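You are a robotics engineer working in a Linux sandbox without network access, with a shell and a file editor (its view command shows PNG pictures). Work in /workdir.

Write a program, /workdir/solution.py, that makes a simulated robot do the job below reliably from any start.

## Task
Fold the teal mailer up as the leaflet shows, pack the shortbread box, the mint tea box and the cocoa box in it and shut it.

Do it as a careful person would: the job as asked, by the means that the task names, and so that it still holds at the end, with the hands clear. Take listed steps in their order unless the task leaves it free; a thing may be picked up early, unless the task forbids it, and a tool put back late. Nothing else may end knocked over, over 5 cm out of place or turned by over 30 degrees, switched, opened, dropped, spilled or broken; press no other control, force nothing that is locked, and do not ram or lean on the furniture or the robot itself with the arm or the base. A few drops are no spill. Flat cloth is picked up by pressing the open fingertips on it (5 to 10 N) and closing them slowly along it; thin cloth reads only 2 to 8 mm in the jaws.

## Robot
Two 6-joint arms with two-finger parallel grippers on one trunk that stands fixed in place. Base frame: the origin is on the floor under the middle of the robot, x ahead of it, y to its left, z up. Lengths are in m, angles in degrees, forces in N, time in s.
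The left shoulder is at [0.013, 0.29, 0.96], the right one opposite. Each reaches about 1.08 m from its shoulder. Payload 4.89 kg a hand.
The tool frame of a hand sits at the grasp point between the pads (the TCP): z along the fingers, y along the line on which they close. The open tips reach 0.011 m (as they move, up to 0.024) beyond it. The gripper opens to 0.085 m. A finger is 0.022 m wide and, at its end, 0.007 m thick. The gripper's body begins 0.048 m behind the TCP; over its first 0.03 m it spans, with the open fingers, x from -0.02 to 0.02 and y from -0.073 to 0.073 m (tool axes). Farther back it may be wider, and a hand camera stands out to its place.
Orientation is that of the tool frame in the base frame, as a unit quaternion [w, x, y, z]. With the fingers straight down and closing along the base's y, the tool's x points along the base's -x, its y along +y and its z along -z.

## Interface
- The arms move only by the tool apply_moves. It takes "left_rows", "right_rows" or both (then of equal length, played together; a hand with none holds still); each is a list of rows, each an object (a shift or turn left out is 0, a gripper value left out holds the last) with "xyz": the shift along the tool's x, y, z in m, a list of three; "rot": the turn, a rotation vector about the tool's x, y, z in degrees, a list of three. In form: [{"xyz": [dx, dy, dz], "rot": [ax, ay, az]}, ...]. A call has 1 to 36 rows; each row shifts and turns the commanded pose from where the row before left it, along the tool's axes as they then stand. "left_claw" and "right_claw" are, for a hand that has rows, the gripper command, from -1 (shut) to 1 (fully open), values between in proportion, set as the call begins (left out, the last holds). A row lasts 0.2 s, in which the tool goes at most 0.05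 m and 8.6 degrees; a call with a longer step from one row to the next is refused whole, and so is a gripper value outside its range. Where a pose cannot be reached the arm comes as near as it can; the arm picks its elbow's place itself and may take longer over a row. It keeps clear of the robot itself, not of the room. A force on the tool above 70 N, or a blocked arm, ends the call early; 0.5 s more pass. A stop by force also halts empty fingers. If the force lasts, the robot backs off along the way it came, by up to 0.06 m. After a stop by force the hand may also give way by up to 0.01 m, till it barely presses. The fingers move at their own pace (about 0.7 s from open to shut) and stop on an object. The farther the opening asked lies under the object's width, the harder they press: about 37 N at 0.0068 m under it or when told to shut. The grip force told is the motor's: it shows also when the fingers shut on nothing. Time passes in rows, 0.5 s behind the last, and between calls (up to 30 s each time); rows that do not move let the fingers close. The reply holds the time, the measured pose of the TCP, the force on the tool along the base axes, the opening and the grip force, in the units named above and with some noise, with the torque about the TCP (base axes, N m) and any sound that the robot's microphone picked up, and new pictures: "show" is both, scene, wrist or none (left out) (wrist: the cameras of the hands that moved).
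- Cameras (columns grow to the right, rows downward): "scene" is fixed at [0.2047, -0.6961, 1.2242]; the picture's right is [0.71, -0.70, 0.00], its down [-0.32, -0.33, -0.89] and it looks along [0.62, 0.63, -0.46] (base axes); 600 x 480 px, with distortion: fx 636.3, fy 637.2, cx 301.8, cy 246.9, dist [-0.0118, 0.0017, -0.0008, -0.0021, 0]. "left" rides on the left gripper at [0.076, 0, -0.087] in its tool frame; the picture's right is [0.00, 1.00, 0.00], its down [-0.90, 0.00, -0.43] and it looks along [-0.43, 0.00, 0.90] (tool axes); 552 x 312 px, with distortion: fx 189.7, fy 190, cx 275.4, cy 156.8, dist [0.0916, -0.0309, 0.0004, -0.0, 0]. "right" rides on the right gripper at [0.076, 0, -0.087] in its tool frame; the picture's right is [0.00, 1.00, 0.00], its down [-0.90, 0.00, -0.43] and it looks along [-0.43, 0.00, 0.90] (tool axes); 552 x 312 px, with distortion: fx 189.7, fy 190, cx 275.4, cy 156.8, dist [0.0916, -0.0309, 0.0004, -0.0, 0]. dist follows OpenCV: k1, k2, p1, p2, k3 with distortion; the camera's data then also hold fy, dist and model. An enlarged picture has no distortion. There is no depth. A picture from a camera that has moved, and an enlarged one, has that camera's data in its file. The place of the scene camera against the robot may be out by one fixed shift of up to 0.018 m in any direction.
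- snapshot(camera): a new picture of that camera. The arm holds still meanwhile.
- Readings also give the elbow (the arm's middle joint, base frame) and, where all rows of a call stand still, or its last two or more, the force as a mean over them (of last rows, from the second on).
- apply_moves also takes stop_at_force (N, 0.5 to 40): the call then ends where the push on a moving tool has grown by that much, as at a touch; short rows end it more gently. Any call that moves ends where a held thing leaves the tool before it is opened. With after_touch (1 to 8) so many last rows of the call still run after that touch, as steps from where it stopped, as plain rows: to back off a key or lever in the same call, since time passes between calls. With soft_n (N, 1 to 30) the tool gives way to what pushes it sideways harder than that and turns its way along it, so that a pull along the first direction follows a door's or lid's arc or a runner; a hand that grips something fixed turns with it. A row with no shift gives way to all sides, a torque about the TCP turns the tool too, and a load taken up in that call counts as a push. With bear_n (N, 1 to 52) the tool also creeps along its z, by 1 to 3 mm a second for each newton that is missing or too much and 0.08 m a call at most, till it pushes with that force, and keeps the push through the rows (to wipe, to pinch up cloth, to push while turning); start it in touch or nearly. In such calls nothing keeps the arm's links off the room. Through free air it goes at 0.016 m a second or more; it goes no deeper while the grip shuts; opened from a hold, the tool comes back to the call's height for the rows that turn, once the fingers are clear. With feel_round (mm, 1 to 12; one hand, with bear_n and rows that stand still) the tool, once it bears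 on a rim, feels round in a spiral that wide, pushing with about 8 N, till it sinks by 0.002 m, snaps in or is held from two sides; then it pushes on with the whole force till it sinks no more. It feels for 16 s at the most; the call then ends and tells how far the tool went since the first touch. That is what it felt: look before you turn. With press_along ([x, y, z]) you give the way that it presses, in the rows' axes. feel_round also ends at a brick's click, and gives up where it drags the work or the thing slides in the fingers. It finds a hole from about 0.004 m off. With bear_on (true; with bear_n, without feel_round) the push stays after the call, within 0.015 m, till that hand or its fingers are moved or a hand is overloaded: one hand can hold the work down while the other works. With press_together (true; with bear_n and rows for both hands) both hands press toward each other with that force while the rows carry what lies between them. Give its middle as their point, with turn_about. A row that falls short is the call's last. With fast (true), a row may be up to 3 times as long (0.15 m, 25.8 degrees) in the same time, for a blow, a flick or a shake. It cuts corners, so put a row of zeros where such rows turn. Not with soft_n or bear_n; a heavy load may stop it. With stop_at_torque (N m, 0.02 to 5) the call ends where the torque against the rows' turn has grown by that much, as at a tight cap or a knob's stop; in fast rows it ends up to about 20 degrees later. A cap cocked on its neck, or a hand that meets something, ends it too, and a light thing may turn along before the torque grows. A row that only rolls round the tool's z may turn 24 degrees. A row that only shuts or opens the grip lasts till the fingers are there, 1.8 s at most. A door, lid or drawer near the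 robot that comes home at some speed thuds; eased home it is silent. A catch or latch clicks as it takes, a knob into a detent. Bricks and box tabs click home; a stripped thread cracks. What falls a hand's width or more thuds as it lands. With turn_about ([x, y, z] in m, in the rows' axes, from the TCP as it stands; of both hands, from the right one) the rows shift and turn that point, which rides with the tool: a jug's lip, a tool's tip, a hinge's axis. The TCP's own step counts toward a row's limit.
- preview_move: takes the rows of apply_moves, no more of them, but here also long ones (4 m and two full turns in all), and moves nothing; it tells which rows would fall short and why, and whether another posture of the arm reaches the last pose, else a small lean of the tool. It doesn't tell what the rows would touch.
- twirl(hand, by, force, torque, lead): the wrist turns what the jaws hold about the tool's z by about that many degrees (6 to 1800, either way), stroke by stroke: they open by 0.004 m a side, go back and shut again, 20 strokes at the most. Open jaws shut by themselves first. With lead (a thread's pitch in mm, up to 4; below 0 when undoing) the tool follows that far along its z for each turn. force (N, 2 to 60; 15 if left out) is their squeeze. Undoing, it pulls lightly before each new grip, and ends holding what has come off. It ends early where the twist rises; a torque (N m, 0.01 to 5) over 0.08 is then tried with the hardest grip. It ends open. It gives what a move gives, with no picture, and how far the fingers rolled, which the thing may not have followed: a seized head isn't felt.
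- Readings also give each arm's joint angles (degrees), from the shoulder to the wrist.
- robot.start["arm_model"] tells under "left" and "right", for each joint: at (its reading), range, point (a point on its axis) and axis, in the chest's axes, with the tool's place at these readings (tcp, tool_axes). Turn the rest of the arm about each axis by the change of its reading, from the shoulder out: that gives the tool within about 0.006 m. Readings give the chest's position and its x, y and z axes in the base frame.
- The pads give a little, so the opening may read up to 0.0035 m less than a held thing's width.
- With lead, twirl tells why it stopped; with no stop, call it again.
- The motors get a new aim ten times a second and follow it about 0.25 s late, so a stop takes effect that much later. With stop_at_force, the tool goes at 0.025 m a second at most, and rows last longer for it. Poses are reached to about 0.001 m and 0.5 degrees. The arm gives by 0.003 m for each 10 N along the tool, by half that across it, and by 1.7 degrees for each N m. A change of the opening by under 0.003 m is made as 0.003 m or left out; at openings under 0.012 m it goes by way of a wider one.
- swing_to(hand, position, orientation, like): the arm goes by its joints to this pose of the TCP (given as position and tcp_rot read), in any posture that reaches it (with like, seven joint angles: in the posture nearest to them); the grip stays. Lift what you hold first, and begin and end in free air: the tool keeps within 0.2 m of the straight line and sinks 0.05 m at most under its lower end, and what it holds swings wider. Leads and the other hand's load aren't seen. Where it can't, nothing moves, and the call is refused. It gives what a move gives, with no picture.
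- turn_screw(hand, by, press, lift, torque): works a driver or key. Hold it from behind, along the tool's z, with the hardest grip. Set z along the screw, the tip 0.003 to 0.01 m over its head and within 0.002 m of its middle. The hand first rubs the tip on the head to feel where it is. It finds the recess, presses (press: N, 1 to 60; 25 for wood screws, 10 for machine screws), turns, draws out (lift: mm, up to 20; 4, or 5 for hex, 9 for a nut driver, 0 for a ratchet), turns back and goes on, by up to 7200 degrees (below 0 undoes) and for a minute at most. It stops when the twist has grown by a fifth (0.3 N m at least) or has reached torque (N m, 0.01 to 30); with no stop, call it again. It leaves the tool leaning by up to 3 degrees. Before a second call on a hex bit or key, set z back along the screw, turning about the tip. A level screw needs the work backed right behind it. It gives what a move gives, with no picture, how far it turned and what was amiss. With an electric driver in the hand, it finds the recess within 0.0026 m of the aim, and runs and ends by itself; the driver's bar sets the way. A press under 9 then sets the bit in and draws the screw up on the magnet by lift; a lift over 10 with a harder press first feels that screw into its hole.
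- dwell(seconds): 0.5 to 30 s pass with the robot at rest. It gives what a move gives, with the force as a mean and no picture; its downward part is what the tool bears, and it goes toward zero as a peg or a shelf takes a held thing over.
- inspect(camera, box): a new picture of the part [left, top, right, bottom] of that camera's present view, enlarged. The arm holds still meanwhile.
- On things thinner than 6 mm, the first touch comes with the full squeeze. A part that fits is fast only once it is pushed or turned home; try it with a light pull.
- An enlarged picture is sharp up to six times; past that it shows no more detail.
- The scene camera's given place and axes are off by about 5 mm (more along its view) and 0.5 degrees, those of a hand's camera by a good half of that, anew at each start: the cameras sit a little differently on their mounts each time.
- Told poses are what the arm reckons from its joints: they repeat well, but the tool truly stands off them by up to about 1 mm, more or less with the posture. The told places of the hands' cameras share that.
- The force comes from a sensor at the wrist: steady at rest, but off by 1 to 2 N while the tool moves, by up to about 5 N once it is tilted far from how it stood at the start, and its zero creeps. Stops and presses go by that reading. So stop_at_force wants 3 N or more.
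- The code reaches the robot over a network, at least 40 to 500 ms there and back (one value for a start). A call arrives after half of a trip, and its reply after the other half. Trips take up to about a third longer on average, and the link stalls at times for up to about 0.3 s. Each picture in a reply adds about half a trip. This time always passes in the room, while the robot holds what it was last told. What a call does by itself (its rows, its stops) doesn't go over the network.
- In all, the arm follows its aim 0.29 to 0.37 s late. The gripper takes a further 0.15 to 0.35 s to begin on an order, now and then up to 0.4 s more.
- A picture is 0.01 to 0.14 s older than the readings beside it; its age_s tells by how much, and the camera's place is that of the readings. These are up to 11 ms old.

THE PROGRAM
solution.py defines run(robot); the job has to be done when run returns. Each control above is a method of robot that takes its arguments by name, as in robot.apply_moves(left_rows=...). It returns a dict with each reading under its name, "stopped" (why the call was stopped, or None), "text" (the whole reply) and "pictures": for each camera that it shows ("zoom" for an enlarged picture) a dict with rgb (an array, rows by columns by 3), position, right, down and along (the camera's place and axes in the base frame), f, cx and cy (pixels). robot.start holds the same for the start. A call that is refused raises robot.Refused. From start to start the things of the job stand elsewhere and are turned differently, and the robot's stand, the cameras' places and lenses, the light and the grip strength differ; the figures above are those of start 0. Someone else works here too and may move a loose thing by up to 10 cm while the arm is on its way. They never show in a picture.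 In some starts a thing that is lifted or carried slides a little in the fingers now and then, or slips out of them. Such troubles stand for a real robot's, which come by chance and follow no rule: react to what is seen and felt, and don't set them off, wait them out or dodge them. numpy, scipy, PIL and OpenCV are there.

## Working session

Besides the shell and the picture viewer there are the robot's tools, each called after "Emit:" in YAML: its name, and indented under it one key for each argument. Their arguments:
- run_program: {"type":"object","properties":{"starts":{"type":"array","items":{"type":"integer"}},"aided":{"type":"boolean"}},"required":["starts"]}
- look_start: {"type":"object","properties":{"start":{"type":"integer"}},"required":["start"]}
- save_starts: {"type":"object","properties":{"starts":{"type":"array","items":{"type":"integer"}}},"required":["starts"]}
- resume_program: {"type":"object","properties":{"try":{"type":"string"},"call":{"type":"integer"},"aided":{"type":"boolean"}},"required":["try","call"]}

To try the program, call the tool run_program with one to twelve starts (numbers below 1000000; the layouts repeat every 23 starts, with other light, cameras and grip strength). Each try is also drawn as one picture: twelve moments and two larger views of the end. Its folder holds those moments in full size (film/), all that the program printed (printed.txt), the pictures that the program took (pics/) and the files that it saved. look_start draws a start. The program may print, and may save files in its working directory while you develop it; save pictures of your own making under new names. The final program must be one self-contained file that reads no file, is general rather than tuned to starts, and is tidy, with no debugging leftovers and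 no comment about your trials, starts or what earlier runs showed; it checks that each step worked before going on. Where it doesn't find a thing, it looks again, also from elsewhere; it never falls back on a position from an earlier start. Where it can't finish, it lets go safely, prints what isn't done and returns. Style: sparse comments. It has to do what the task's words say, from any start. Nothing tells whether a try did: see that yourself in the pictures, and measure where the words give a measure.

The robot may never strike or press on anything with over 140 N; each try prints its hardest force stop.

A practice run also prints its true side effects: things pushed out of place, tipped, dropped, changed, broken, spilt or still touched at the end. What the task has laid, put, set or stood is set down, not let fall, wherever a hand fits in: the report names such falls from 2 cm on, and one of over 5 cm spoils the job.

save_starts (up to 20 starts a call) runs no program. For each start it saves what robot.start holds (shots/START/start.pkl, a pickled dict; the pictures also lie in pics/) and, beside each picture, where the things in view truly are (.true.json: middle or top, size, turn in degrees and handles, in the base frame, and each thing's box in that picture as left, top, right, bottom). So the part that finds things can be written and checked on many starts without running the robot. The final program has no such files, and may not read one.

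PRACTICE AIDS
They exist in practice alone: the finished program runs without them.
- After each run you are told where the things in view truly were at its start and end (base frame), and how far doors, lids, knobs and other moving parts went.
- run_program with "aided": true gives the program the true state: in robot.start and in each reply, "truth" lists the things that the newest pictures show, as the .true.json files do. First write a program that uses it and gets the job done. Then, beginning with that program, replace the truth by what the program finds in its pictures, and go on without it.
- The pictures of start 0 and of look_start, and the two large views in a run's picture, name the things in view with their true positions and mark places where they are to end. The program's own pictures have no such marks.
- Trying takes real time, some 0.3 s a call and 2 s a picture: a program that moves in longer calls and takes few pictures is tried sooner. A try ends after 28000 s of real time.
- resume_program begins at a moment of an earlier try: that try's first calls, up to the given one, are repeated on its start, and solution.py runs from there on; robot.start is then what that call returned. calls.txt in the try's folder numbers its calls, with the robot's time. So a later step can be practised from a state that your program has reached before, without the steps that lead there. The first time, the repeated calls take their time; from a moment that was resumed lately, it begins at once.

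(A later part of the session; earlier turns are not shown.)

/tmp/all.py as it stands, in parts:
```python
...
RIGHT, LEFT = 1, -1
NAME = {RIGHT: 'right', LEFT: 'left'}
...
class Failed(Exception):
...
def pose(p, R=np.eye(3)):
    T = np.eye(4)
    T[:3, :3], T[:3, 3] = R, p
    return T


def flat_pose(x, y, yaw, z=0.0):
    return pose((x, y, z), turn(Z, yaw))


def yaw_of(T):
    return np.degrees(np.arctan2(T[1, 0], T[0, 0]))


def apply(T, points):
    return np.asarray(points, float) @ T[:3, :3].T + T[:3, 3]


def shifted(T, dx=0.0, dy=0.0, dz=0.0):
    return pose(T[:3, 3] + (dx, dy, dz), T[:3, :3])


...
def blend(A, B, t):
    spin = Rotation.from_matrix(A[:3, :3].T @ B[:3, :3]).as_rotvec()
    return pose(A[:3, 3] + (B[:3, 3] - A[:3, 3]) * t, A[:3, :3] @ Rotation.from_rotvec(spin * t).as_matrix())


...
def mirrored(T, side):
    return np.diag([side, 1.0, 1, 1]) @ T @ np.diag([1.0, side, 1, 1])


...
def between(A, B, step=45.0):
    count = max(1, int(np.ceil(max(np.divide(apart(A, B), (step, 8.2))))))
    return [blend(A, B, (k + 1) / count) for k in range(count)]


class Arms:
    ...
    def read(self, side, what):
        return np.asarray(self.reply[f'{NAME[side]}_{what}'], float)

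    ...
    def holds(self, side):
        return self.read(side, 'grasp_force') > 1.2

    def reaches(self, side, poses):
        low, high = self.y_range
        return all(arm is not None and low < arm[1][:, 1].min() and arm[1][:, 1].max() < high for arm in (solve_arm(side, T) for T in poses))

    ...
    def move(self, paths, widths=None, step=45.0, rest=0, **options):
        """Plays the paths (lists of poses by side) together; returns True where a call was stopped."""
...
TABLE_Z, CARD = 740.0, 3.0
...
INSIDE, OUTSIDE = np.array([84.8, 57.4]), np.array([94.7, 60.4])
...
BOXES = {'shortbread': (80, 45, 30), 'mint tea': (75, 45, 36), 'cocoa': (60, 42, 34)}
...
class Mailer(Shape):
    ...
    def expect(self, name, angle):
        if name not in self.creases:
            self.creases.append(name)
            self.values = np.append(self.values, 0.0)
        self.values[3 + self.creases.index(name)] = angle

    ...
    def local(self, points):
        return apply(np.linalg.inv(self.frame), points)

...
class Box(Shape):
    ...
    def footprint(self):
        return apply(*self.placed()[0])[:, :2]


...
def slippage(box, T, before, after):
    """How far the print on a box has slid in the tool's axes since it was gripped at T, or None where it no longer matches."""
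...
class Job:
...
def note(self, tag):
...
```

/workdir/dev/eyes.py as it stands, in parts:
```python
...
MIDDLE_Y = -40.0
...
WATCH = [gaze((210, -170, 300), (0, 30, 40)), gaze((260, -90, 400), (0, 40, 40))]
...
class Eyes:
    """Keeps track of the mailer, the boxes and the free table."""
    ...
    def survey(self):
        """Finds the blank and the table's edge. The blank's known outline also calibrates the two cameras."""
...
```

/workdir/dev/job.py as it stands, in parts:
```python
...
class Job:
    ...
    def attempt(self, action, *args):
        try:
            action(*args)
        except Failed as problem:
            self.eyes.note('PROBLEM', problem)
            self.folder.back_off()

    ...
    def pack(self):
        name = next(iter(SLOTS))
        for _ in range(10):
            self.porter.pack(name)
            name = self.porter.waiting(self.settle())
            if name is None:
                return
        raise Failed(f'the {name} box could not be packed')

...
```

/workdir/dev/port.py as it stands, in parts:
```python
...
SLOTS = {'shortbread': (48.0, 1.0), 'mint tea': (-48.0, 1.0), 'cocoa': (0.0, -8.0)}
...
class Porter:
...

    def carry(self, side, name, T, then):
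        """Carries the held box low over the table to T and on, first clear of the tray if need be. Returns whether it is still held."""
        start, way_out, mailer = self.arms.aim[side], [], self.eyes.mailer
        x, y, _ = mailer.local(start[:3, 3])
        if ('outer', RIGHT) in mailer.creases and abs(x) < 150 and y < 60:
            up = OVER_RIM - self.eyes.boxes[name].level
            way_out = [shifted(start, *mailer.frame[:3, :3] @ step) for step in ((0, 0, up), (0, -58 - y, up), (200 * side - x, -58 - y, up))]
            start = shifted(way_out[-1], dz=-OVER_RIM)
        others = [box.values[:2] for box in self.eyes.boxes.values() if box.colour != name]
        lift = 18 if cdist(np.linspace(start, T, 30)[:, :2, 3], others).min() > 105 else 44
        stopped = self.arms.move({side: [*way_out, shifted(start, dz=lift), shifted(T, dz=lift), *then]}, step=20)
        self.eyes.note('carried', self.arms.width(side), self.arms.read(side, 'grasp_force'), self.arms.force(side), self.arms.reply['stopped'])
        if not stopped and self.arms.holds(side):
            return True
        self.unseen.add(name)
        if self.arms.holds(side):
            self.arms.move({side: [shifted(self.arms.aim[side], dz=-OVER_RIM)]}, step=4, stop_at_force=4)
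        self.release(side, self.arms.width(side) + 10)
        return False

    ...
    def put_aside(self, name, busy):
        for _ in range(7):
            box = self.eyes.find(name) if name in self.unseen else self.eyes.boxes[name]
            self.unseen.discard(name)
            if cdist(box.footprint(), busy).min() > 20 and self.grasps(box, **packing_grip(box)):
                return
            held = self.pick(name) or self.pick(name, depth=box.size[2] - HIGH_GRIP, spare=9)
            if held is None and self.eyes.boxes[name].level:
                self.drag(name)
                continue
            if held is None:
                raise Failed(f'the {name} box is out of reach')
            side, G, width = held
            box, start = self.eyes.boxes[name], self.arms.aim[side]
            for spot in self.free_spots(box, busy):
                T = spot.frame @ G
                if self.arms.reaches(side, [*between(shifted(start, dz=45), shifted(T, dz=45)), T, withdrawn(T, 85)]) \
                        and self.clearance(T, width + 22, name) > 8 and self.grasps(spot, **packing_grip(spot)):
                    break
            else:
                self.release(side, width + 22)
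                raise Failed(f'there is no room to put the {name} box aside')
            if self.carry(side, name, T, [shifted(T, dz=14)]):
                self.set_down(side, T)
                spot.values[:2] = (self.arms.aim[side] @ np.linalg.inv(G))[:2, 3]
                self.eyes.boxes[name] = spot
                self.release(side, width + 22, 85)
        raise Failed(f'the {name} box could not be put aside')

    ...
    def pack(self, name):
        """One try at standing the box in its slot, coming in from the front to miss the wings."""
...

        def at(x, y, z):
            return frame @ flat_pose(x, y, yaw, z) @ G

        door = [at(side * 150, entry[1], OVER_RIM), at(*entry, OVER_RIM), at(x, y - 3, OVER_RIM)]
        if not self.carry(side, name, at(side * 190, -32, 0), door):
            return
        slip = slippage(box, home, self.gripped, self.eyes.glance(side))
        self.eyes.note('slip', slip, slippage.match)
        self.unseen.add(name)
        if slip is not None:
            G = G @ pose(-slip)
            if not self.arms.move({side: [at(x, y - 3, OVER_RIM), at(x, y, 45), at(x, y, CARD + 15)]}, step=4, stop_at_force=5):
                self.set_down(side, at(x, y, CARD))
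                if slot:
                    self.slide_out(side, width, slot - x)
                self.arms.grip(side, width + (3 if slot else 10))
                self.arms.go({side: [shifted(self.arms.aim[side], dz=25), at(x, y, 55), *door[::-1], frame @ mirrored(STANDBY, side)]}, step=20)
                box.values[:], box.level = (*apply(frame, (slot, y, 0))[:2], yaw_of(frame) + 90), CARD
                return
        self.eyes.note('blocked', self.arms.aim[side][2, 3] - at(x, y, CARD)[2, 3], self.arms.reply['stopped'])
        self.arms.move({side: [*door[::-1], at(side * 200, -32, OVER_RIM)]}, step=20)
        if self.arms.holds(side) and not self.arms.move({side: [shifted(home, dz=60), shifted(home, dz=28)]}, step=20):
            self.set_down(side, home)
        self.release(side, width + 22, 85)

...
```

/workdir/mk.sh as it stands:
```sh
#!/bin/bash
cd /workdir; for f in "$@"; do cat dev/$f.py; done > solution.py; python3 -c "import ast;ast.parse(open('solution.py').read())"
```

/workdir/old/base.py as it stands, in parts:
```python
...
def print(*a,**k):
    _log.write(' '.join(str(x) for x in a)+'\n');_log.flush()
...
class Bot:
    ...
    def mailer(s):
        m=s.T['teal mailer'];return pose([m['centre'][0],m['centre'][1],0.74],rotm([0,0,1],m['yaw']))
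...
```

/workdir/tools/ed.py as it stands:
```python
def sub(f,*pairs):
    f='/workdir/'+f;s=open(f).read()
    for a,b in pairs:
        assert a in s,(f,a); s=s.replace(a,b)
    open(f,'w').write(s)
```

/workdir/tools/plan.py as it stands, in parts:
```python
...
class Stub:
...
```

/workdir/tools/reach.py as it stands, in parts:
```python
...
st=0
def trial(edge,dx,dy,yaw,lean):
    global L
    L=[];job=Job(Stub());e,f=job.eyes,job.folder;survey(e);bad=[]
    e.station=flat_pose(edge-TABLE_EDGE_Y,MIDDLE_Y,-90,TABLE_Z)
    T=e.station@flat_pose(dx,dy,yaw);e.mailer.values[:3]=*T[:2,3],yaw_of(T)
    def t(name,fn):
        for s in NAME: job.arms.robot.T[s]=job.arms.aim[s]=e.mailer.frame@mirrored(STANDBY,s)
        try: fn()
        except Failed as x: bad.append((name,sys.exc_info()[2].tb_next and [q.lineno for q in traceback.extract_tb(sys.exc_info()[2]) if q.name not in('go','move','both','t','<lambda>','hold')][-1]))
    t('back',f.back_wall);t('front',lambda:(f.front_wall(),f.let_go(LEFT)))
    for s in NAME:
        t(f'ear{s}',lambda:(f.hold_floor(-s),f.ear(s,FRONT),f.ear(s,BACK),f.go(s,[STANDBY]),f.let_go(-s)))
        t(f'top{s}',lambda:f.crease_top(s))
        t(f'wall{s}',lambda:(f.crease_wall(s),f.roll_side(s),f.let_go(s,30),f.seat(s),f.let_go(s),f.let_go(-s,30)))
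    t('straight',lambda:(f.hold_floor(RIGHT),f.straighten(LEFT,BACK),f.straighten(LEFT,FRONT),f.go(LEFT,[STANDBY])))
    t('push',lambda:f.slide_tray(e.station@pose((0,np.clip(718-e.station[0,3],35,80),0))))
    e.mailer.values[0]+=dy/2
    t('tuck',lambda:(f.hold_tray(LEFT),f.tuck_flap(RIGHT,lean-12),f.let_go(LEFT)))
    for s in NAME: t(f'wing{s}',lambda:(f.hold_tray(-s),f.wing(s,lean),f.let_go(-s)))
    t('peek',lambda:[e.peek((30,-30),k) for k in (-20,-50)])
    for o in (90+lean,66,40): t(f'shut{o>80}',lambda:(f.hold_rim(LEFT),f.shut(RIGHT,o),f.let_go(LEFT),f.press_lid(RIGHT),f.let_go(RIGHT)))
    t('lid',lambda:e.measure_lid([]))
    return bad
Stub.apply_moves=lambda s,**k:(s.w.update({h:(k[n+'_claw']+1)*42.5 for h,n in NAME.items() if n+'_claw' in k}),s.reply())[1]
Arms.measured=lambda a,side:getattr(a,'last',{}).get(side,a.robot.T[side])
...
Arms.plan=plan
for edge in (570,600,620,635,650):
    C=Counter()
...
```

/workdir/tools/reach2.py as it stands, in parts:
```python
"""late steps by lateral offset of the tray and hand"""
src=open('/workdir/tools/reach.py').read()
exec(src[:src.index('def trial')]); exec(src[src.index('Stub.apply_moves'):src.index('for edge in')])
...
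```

```bash
cd /workdir; for s in 59 63 50 60; do grep -B3 -A3 "held thing" runs/069_start$s/log.txt | cut -c1-150; echo; done; grep -B8 -A6 blocked runs/069_start33/log.txt | cut -c1-150
```

```text
 814.0 fits        mint tea 1.0 [-46.93, 1.92, 3.0] -0.38
 817.3 cocoa       [665.14, -461.36, 14.42] h 34.0 q 1.0 err [0.1, -0.4, -0.6]
 824.0 gripped     59.3 8.3 0.63 1.6
 826.8 carried     57.2 0.1 [-0.3, 0.7, 0.3] stopped in row 10 (right hand): the held thing left the tool; the commanded pose is now the measured one
 832.5 locate      [684.0, -43.0, -89.7] err [1.0, -1.0, 0.3] lfe=93/90 0.91
 832.5 shown       s [49, 5, 18] y0 t0 m [-47, 3, 21] y1 t0 [0.59, 0.7, 0.0]
 840.6 fits        shortbread 0.86 [48.37, 3.55, 3.0] -0.64

 851.5 fits        mint tea 1.0 [-46.22, 4.87, 3.0] -0.56
 854.2 cocoa       [802.81, -459.54, 143.48] h 34.0 q 1.0 err [-0.2, 0.5, -0.5]
 860.9 gripped     59.2 7.3 0.6 0.17
 863.4 carried     56.8 0.2 [1.4, -0.1, 0.5] stopped in row 8 (right hand): the held thing left the tool; the commanded pose is now the measured one
 869.5 locate      [684.1, -40.5, -89.8] err [1.1, -0.5, 0.2] 0.94
 869.5 shown       s [47, 2, 18] y0 t0 m [-46, 4, 21] y0 t0 [0.64, 0.63, 0.0]
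 878.1 fits        shortbread 1.0 [47.66, 2.34, 3.0] -0.16

 810.6 fits        mint tea 1.0 [-47.44, 1.19, 3.0] 0.24
 814.3 cocoa       [862.45, -461.93, 103.21] h 34.0 q 1.0 err [-1.5, -1.9, 0.2]
 821.1 gripped     59.6 7.4 0.63 1.43
 826.5 carried     56.4 0.2 [0.0, 0.0, -1.1] stopped in row 23 (right hand): the held thing left the tool; the commanded pose is now the measured one
 832.2 locate      [683.6, -41.9, -89.8] err [1.6, -0.9, 0.2] 0.9
 832.2 shown       s [48, 4, 18] y1 t0 m [-48, 3, 21] y0 t0 c [171, -41, 17] y0 t0 [0.55, 0.61, 0.0]
 840.5 fits        shortbread 0.97 [48.97, 2.42, 3.0] -0.42

 797.4 fits        mint tea 1.0 [-48.5, 2.46, 3.0] -0.13
 800.1 cocoa       [860.47, -431.33, 134.32] h 34.0 q 1.0 err [0.5, -0.3, 0.3]
 806.5 gripped     59.2 9.0 0.67 0.49
 811.7 carried     56.0 0.1 [0.7, -0.2, 0.7] stopped in row 21 (right hand): the held thing left the tool; the commanded pose is now the measured one
 817.4 locate      [686.2, -42.3, -89.5] err [1.2, -0.3, 0.5] rfe=93/90 lfe=93/90 0.93
 817.4 shown       s [48, 3, 18] y0 t0 m [-48, 3, 21] y1 t0 c [176, -38, 17] y0 t0 [0.6, 0.49, 0.0]
 825.9 fits        shortbread 0.97 [48.84, 2.98, 3.0] -0.72

 865.0 locate      [685.3, -43.8, -89.7] err [2.3, -0.8, 0.3] bw=91 rwt=100/94 0.89
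 865.0 shown       s [47, 5, 18] y0 t0 m [-47, 4, 21] y1 t0 [0.59, 0.65, 0.0]
 875.1 fits        shortbread 0.91 [48.67, 5.05, 3.0] -1.19
 875.1 fits        mint tea 0.97 [-47.68, 4.24, 3.0] 1.61
 877.8 cocoa       [742.67, -462.06, 77.49] h 34.0 q 0.88 err [-0.3, -2.1, 0.5]
 884.9 gripped     59.7 7.5 0.6 0.42
 892.6 carried     59.7 7.5 [-0.6, 0.2, -0.4] None
 892.6 slip        [0.0, 0.0, 0.0] 0.96
 898.1 blocked     30.71 stopped in row 18 (right hand): the force on the tool changed by as much as was asked; the commanded pose now lies on the row
 910.7 set down    0.3 59.7 8.0
 917.5 locate      [685.6, -43.7, -89.7] err [2.6, -0.7, 0.3] lfe=93/90 rwt=100/94 0.9
 917.5 shown       s [47, 5, 18] y0 t0 m [-47, 4, 21] y1 t0 [0.61, 0.63, 0.0]
 927.7 fits        shortbread 0.91 [49.05, 4.73, 3.0] -1.12
 927.7 fits        mint tea 0.94 [-47.24, 4.01, 3.0] -0.08
 933.8 cocoa       [743.7, -464.22, 76.79] h 34.0 q 0.99 err [0.7, -1.2, -0.2]
```

```bash
cd /workdir; cat > tools/mc.py <<'E'
"""packing from random box poses with the kinematic stub"""
import sys
N=int(sys.argv[1]);seed=int(sys.argv[2])
sys.argv=sys.argv[:1]
src=open('/workdir/tools/reach.py').read()
exec(src[:src.index('def trial')]); exec(src[src.index('Stub.apply_moves'):src.index('for edge in')])
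rng=np.random.default_rng(seed);C=Counter()
Eyes.find=lambda e,n,v=():e.boxes[n]
Porter.drag=lambda p,n:(_ for _ in ()).throw(Failed('drag'))
for k in range(N):
    L=[];job=Job(Stub());e,f,p=job.eyes,job.folder,job.porter;st=rng.choice([0,3]);survey(e)
    home=e.station@pose((0,np.clip(718-e.station[0,3],35,80),0))@flat_pose(*rng.uniform(-4,4,2),rng.uniform(-1.5,1.5))
    e.mailer.values[:3]=*home[:2,3],yaw_of(home)
    for c,v in [('front',90),('back',90),('lid',-22),*[((c,s),90) for c in('outer','top','inner') for s in NAME]]: e.mailer.expect(c,v)
    names=list(SLOTS);i=rng.integers(3);name=names[i];edge=e.station[0,3]-34
    for j,n in enumerate(names):
        if j<i: e.boxes[n]=Box(n,BOXES[n],*apply(home,(*SLOTS[n],0))[:2],yaw_of(home)+90,CARD)
        elif j>i: e.boxes[n]=Box(n,BOXES[n],*((884,380) if n=='mint tea' else rng.choice([(665,-460),(860,-460)])),rng.uniform(0,180))
    while True:
        side=LEFT if name=='mint tea' else RIGHT
        xy=rng.uniform(edge+30,930),MIDDLE_Y-side*rng.uniform(125,450)
        if cdist([xy],[b.values[:2] for b in e.boxes.values() if b.colour!=name]).min()>90: break
    l,w,h=BOXES[name];size=[(l,w,h),(l,w,h),(l,h,w)][rng.integers(3)]
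    e.boxes[name]=Box(name,size,*xy,rng.uniform(0,360) if rng.random()<.6 else 90*rng.integers(4)+rng.normal()*.5);v=e.boxes[name].values.copy()
    for s in NAME: job.arms.robot.T[s]=job.arms.aim[s]=e.station@mirrored(WATCH[0],s)
    try: p.pack(name);r='ok' if e.boxes[name].level else 'not packed'
    except Failed as x: r=re.sub(r'\[.*','',str(x))+str([q.lineno for q in traceback.extract_tb(sys.exc_info()[2]) if q.name not in('go','move','both')][1:])
    C[r]+=1
    if r!='ok' and C[r]<5: print(r,name,size,v,e.mailer.local((*v[:2],0))[:2],edge)
print(C)
E
python3 tools/mc.py 300 0
```

```text
the right hand cannot reach [989, 799] cocoa (60, 34, 42) [ 766. -404.  180.] [364.  42.] 620.0
the right hand cannot reach [989, 799] cocoa (60, 42, 34) [ 723. -375.    0.] [333.  -1.] 620.0
the right hand cannot reach [989, 799] cocoa (60, 34, 42) [ 782. -291.  180.] [254. 100.] 570.0
the right hand cannot reach [989, 799] cocoa (60, 42, 34) [ 734. -330.    0.] [288.  41.] 570.0
Counter({'ok': 294, 'the right hand cannot reach [989, 799]': 6})
```

```bash
cd /workdir; python3 - <<'E'
import sys;sys.path.insert(0,'tools')
from ed import sub
sub('dev/port.py',
("    def carry(self, side, name, T, then):",'''    def swing(self, side, A, B):
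        """From A to B, turning the long way round where the wrist would meet its stop."""
        return [A, B] if self.arms.reaches(side, between(A, B)) else [A, blend(A, B, 0.5) @ flat_pose(0, 0, 180), B]

    def carry(self, side, name, T, then):'''),
("[*way_out, shifted(start, dz=lift), shifted(T, dz=lift), *then]","[*way_out, *self.swing(side, shifted(start, dz=lift), shifted(T, dz=lift)), *then]"),
("        side, G, width = held\n        box, frame, home =","        self.unseen.add(name)\n        side, G, width = held\n        box, frame, home ="),
("        self.eyes.note('slip', slip, slippage.match)\n        self.unseen.add(name)\n","        self.eyes.note('slip', slip, slippage.match)\n"),
("        if self.arms.holds(side) and not self.arms.move({side: [shifted(home, dz=60), shifted(home, dz=28)]}, step=20):",
 "        way_back = [*self.swing(side, self.arms.aim[side], shifted(home, dz=60)), shifted(home, dz=28)]\n        if self.arms.holds(side) and not self.arms.move({side: way_back}, step=20):"))
sub('dev/job.py',("            self.porter.pack(name)\n","            self.attempt(self.porter.pack, name)\n"))
E
for s in 0 1 2 3; do python3 tools/mc.py 600 $s > /tmp/mc$s.txt 2>&1 & done; wait; cat /tmp/mc?.txt
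```

```text
Counter({'ok': 600})
Counter({'ok': 600})
the shortbread box is out of reach[978, 858] shortbread (80, 30, 45) [ 686. -173.  303.] [129.   3.] 570.0
the shortbread box is out of reach[978, 858] shortbread (80, 45, 30) [ 748. -169.   35.] [130.  30.] 620.0
Counter({'ok': 598, 'the shortbread box is out of reach[978, 858]': 2})
Traceback (most recent call last):
  File "/workdir/tools/mc.py", line 6, in <module>
    exec(src[:src.index('def trial')]); exec(src[src.index('Stub.apply_moves'):src.index('for edge in')])
    ~~~~^^^^^^^^^^^^^^^^^^^^^^^^^^^^^^
  File "<string>", line 4, in <module>
  File "<string>", line 5, in <module>
NameError: name 'np' is not defined
```

```bash
cd /workdir; python3 - <<'E'
s=open('tools/mc.py').read()
s=s.replace("""        xy=rng.uniform(edge+30,930),MIDDLE_Y-side*rng.uniform(125,450)
        if cdist([xy],[b.values[:2] for b in e.boxes.values() if b.colour!=name]).min()>90: break
    l,w,h=BOXES[name];size=[(l,w,h),(l,w,h),(l,h,w)][rng.integers(3)]
    e.boxes[name]=Box(name,size,*xy,rng.uniform(0,360) if rng.random()<.6 else 90*rng.integers(4)+rng.normal()*.5);v=e.boxes[name].values.copy()
""","""        front=name=='cocoa' and rng.random()<.5
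        xy=apply(home,(rng.uniform(-20,120),rng.uniform(-100,-70),0) if front else (side*rng.uniform(105,165),rng.uniform(-80,20),0))[:2]
        l,w,h=BOXES[name];size=[(l,w,h),(l,w,h),(l,h,w),(w,h,l)][rng.integers(4 if front else 3)]
        e.boxes[name]=Box(name,size,*xy,rng.normal()*20+(0 if size[0]==l else 90));v=e.boxes[name].values.copy()
        P=e.mailer.local(np.c_[e.boxes[name].footprint(),np.zeros(len(e.boxes[name].footprint()))])[:,:2]
        if (np.abs(P)-OUTSIDE).max(1).min()>0 and xy[0]>edge+5: break
""").replace("C[r]+=1","r=('front ' if front else 'side ')+r;C[r]+=1").replace("r!='ok' and C[r]<5","r[-2:]!='ok' and C[r]<5")
open('tools/mc2.py','w').write(s)
E
python3 tools/mc2.py 500 0
```

```text
front the cocoa box is out of reach[978, 858] cocoa (42, 34, 60) [631. -92. 117.] [ 53. -87.] 620.0
side the mint tea box is out of reach[978, 858] mint tea (75, 45, 36) [690.  93. -25.] [-131.    3.] 570.0
side the shortbread box is out of reach[978, 858] shortbread (80, 30, 45) [ 660. -164.   22.] [126. -55.] 620.0
front the cocoa box is out of reach[978, 858] cocoa (42, 34, 60) [602. -83.  70.] [ 45. -86.] 570.0
front the cocoa box is out of reach[978, 858] cocoa (42, 34, 60) [598. -39.  72.] [ -3. -84.] 570.0
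side the shortbread box is out of reach[978, 858] shortbread (80, 30, 45) [ 695. -167.   23.] [125.  14.] 570.0
side the shortbread box is out of reach[978, 858] shortbread (80, 30, 45) [ 649. -164.   17.] [125. -36.] 570.0
side the cocoa box is out of reach[978, 858] cocoa (60, 34, 42) [ 682. -166.  -23.] [128.  -2.] 570.0
side the cocoa box is out of reach[978, 858] cocoa (60, 34, 42) [ 704. -169.  -31.] [129. -10.] 620.0
side the shortbread box is out of reach[978, 858] shortbread (80, 45, 30) [ 657. -170.   30.] [134. -24.] 570.0
side the mint tea box is out of reach[978, 858] mint tea (75, 45, 36) [707.  95. -25.] [-131.  -16.] 620.0
side the cocoa box is out of reach[978, 858] cocoa (60, 42, 34) [ 684. -169.   29.] [132. -32.] 620.0
Counter({'side ok': 451, 'front ok': 37, 'side the shortbread box is out of reach[978, 858]': 4, 'front the cocoa box is out of reach[978, 858]': 3, 'side the cocoa box is out of reach[978, 858]': 3, 'side the mint tea box is out of reach[978, 858]': 2})
```

```bash
cd /workdir; python3 tools/plan.py core shape see eyes port fold shut job dbg t7 2>&1 | grep -c "folded, packed"; ./mk.sh core shape see eyes port fold shut job dbg t7
```

```text
20
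```

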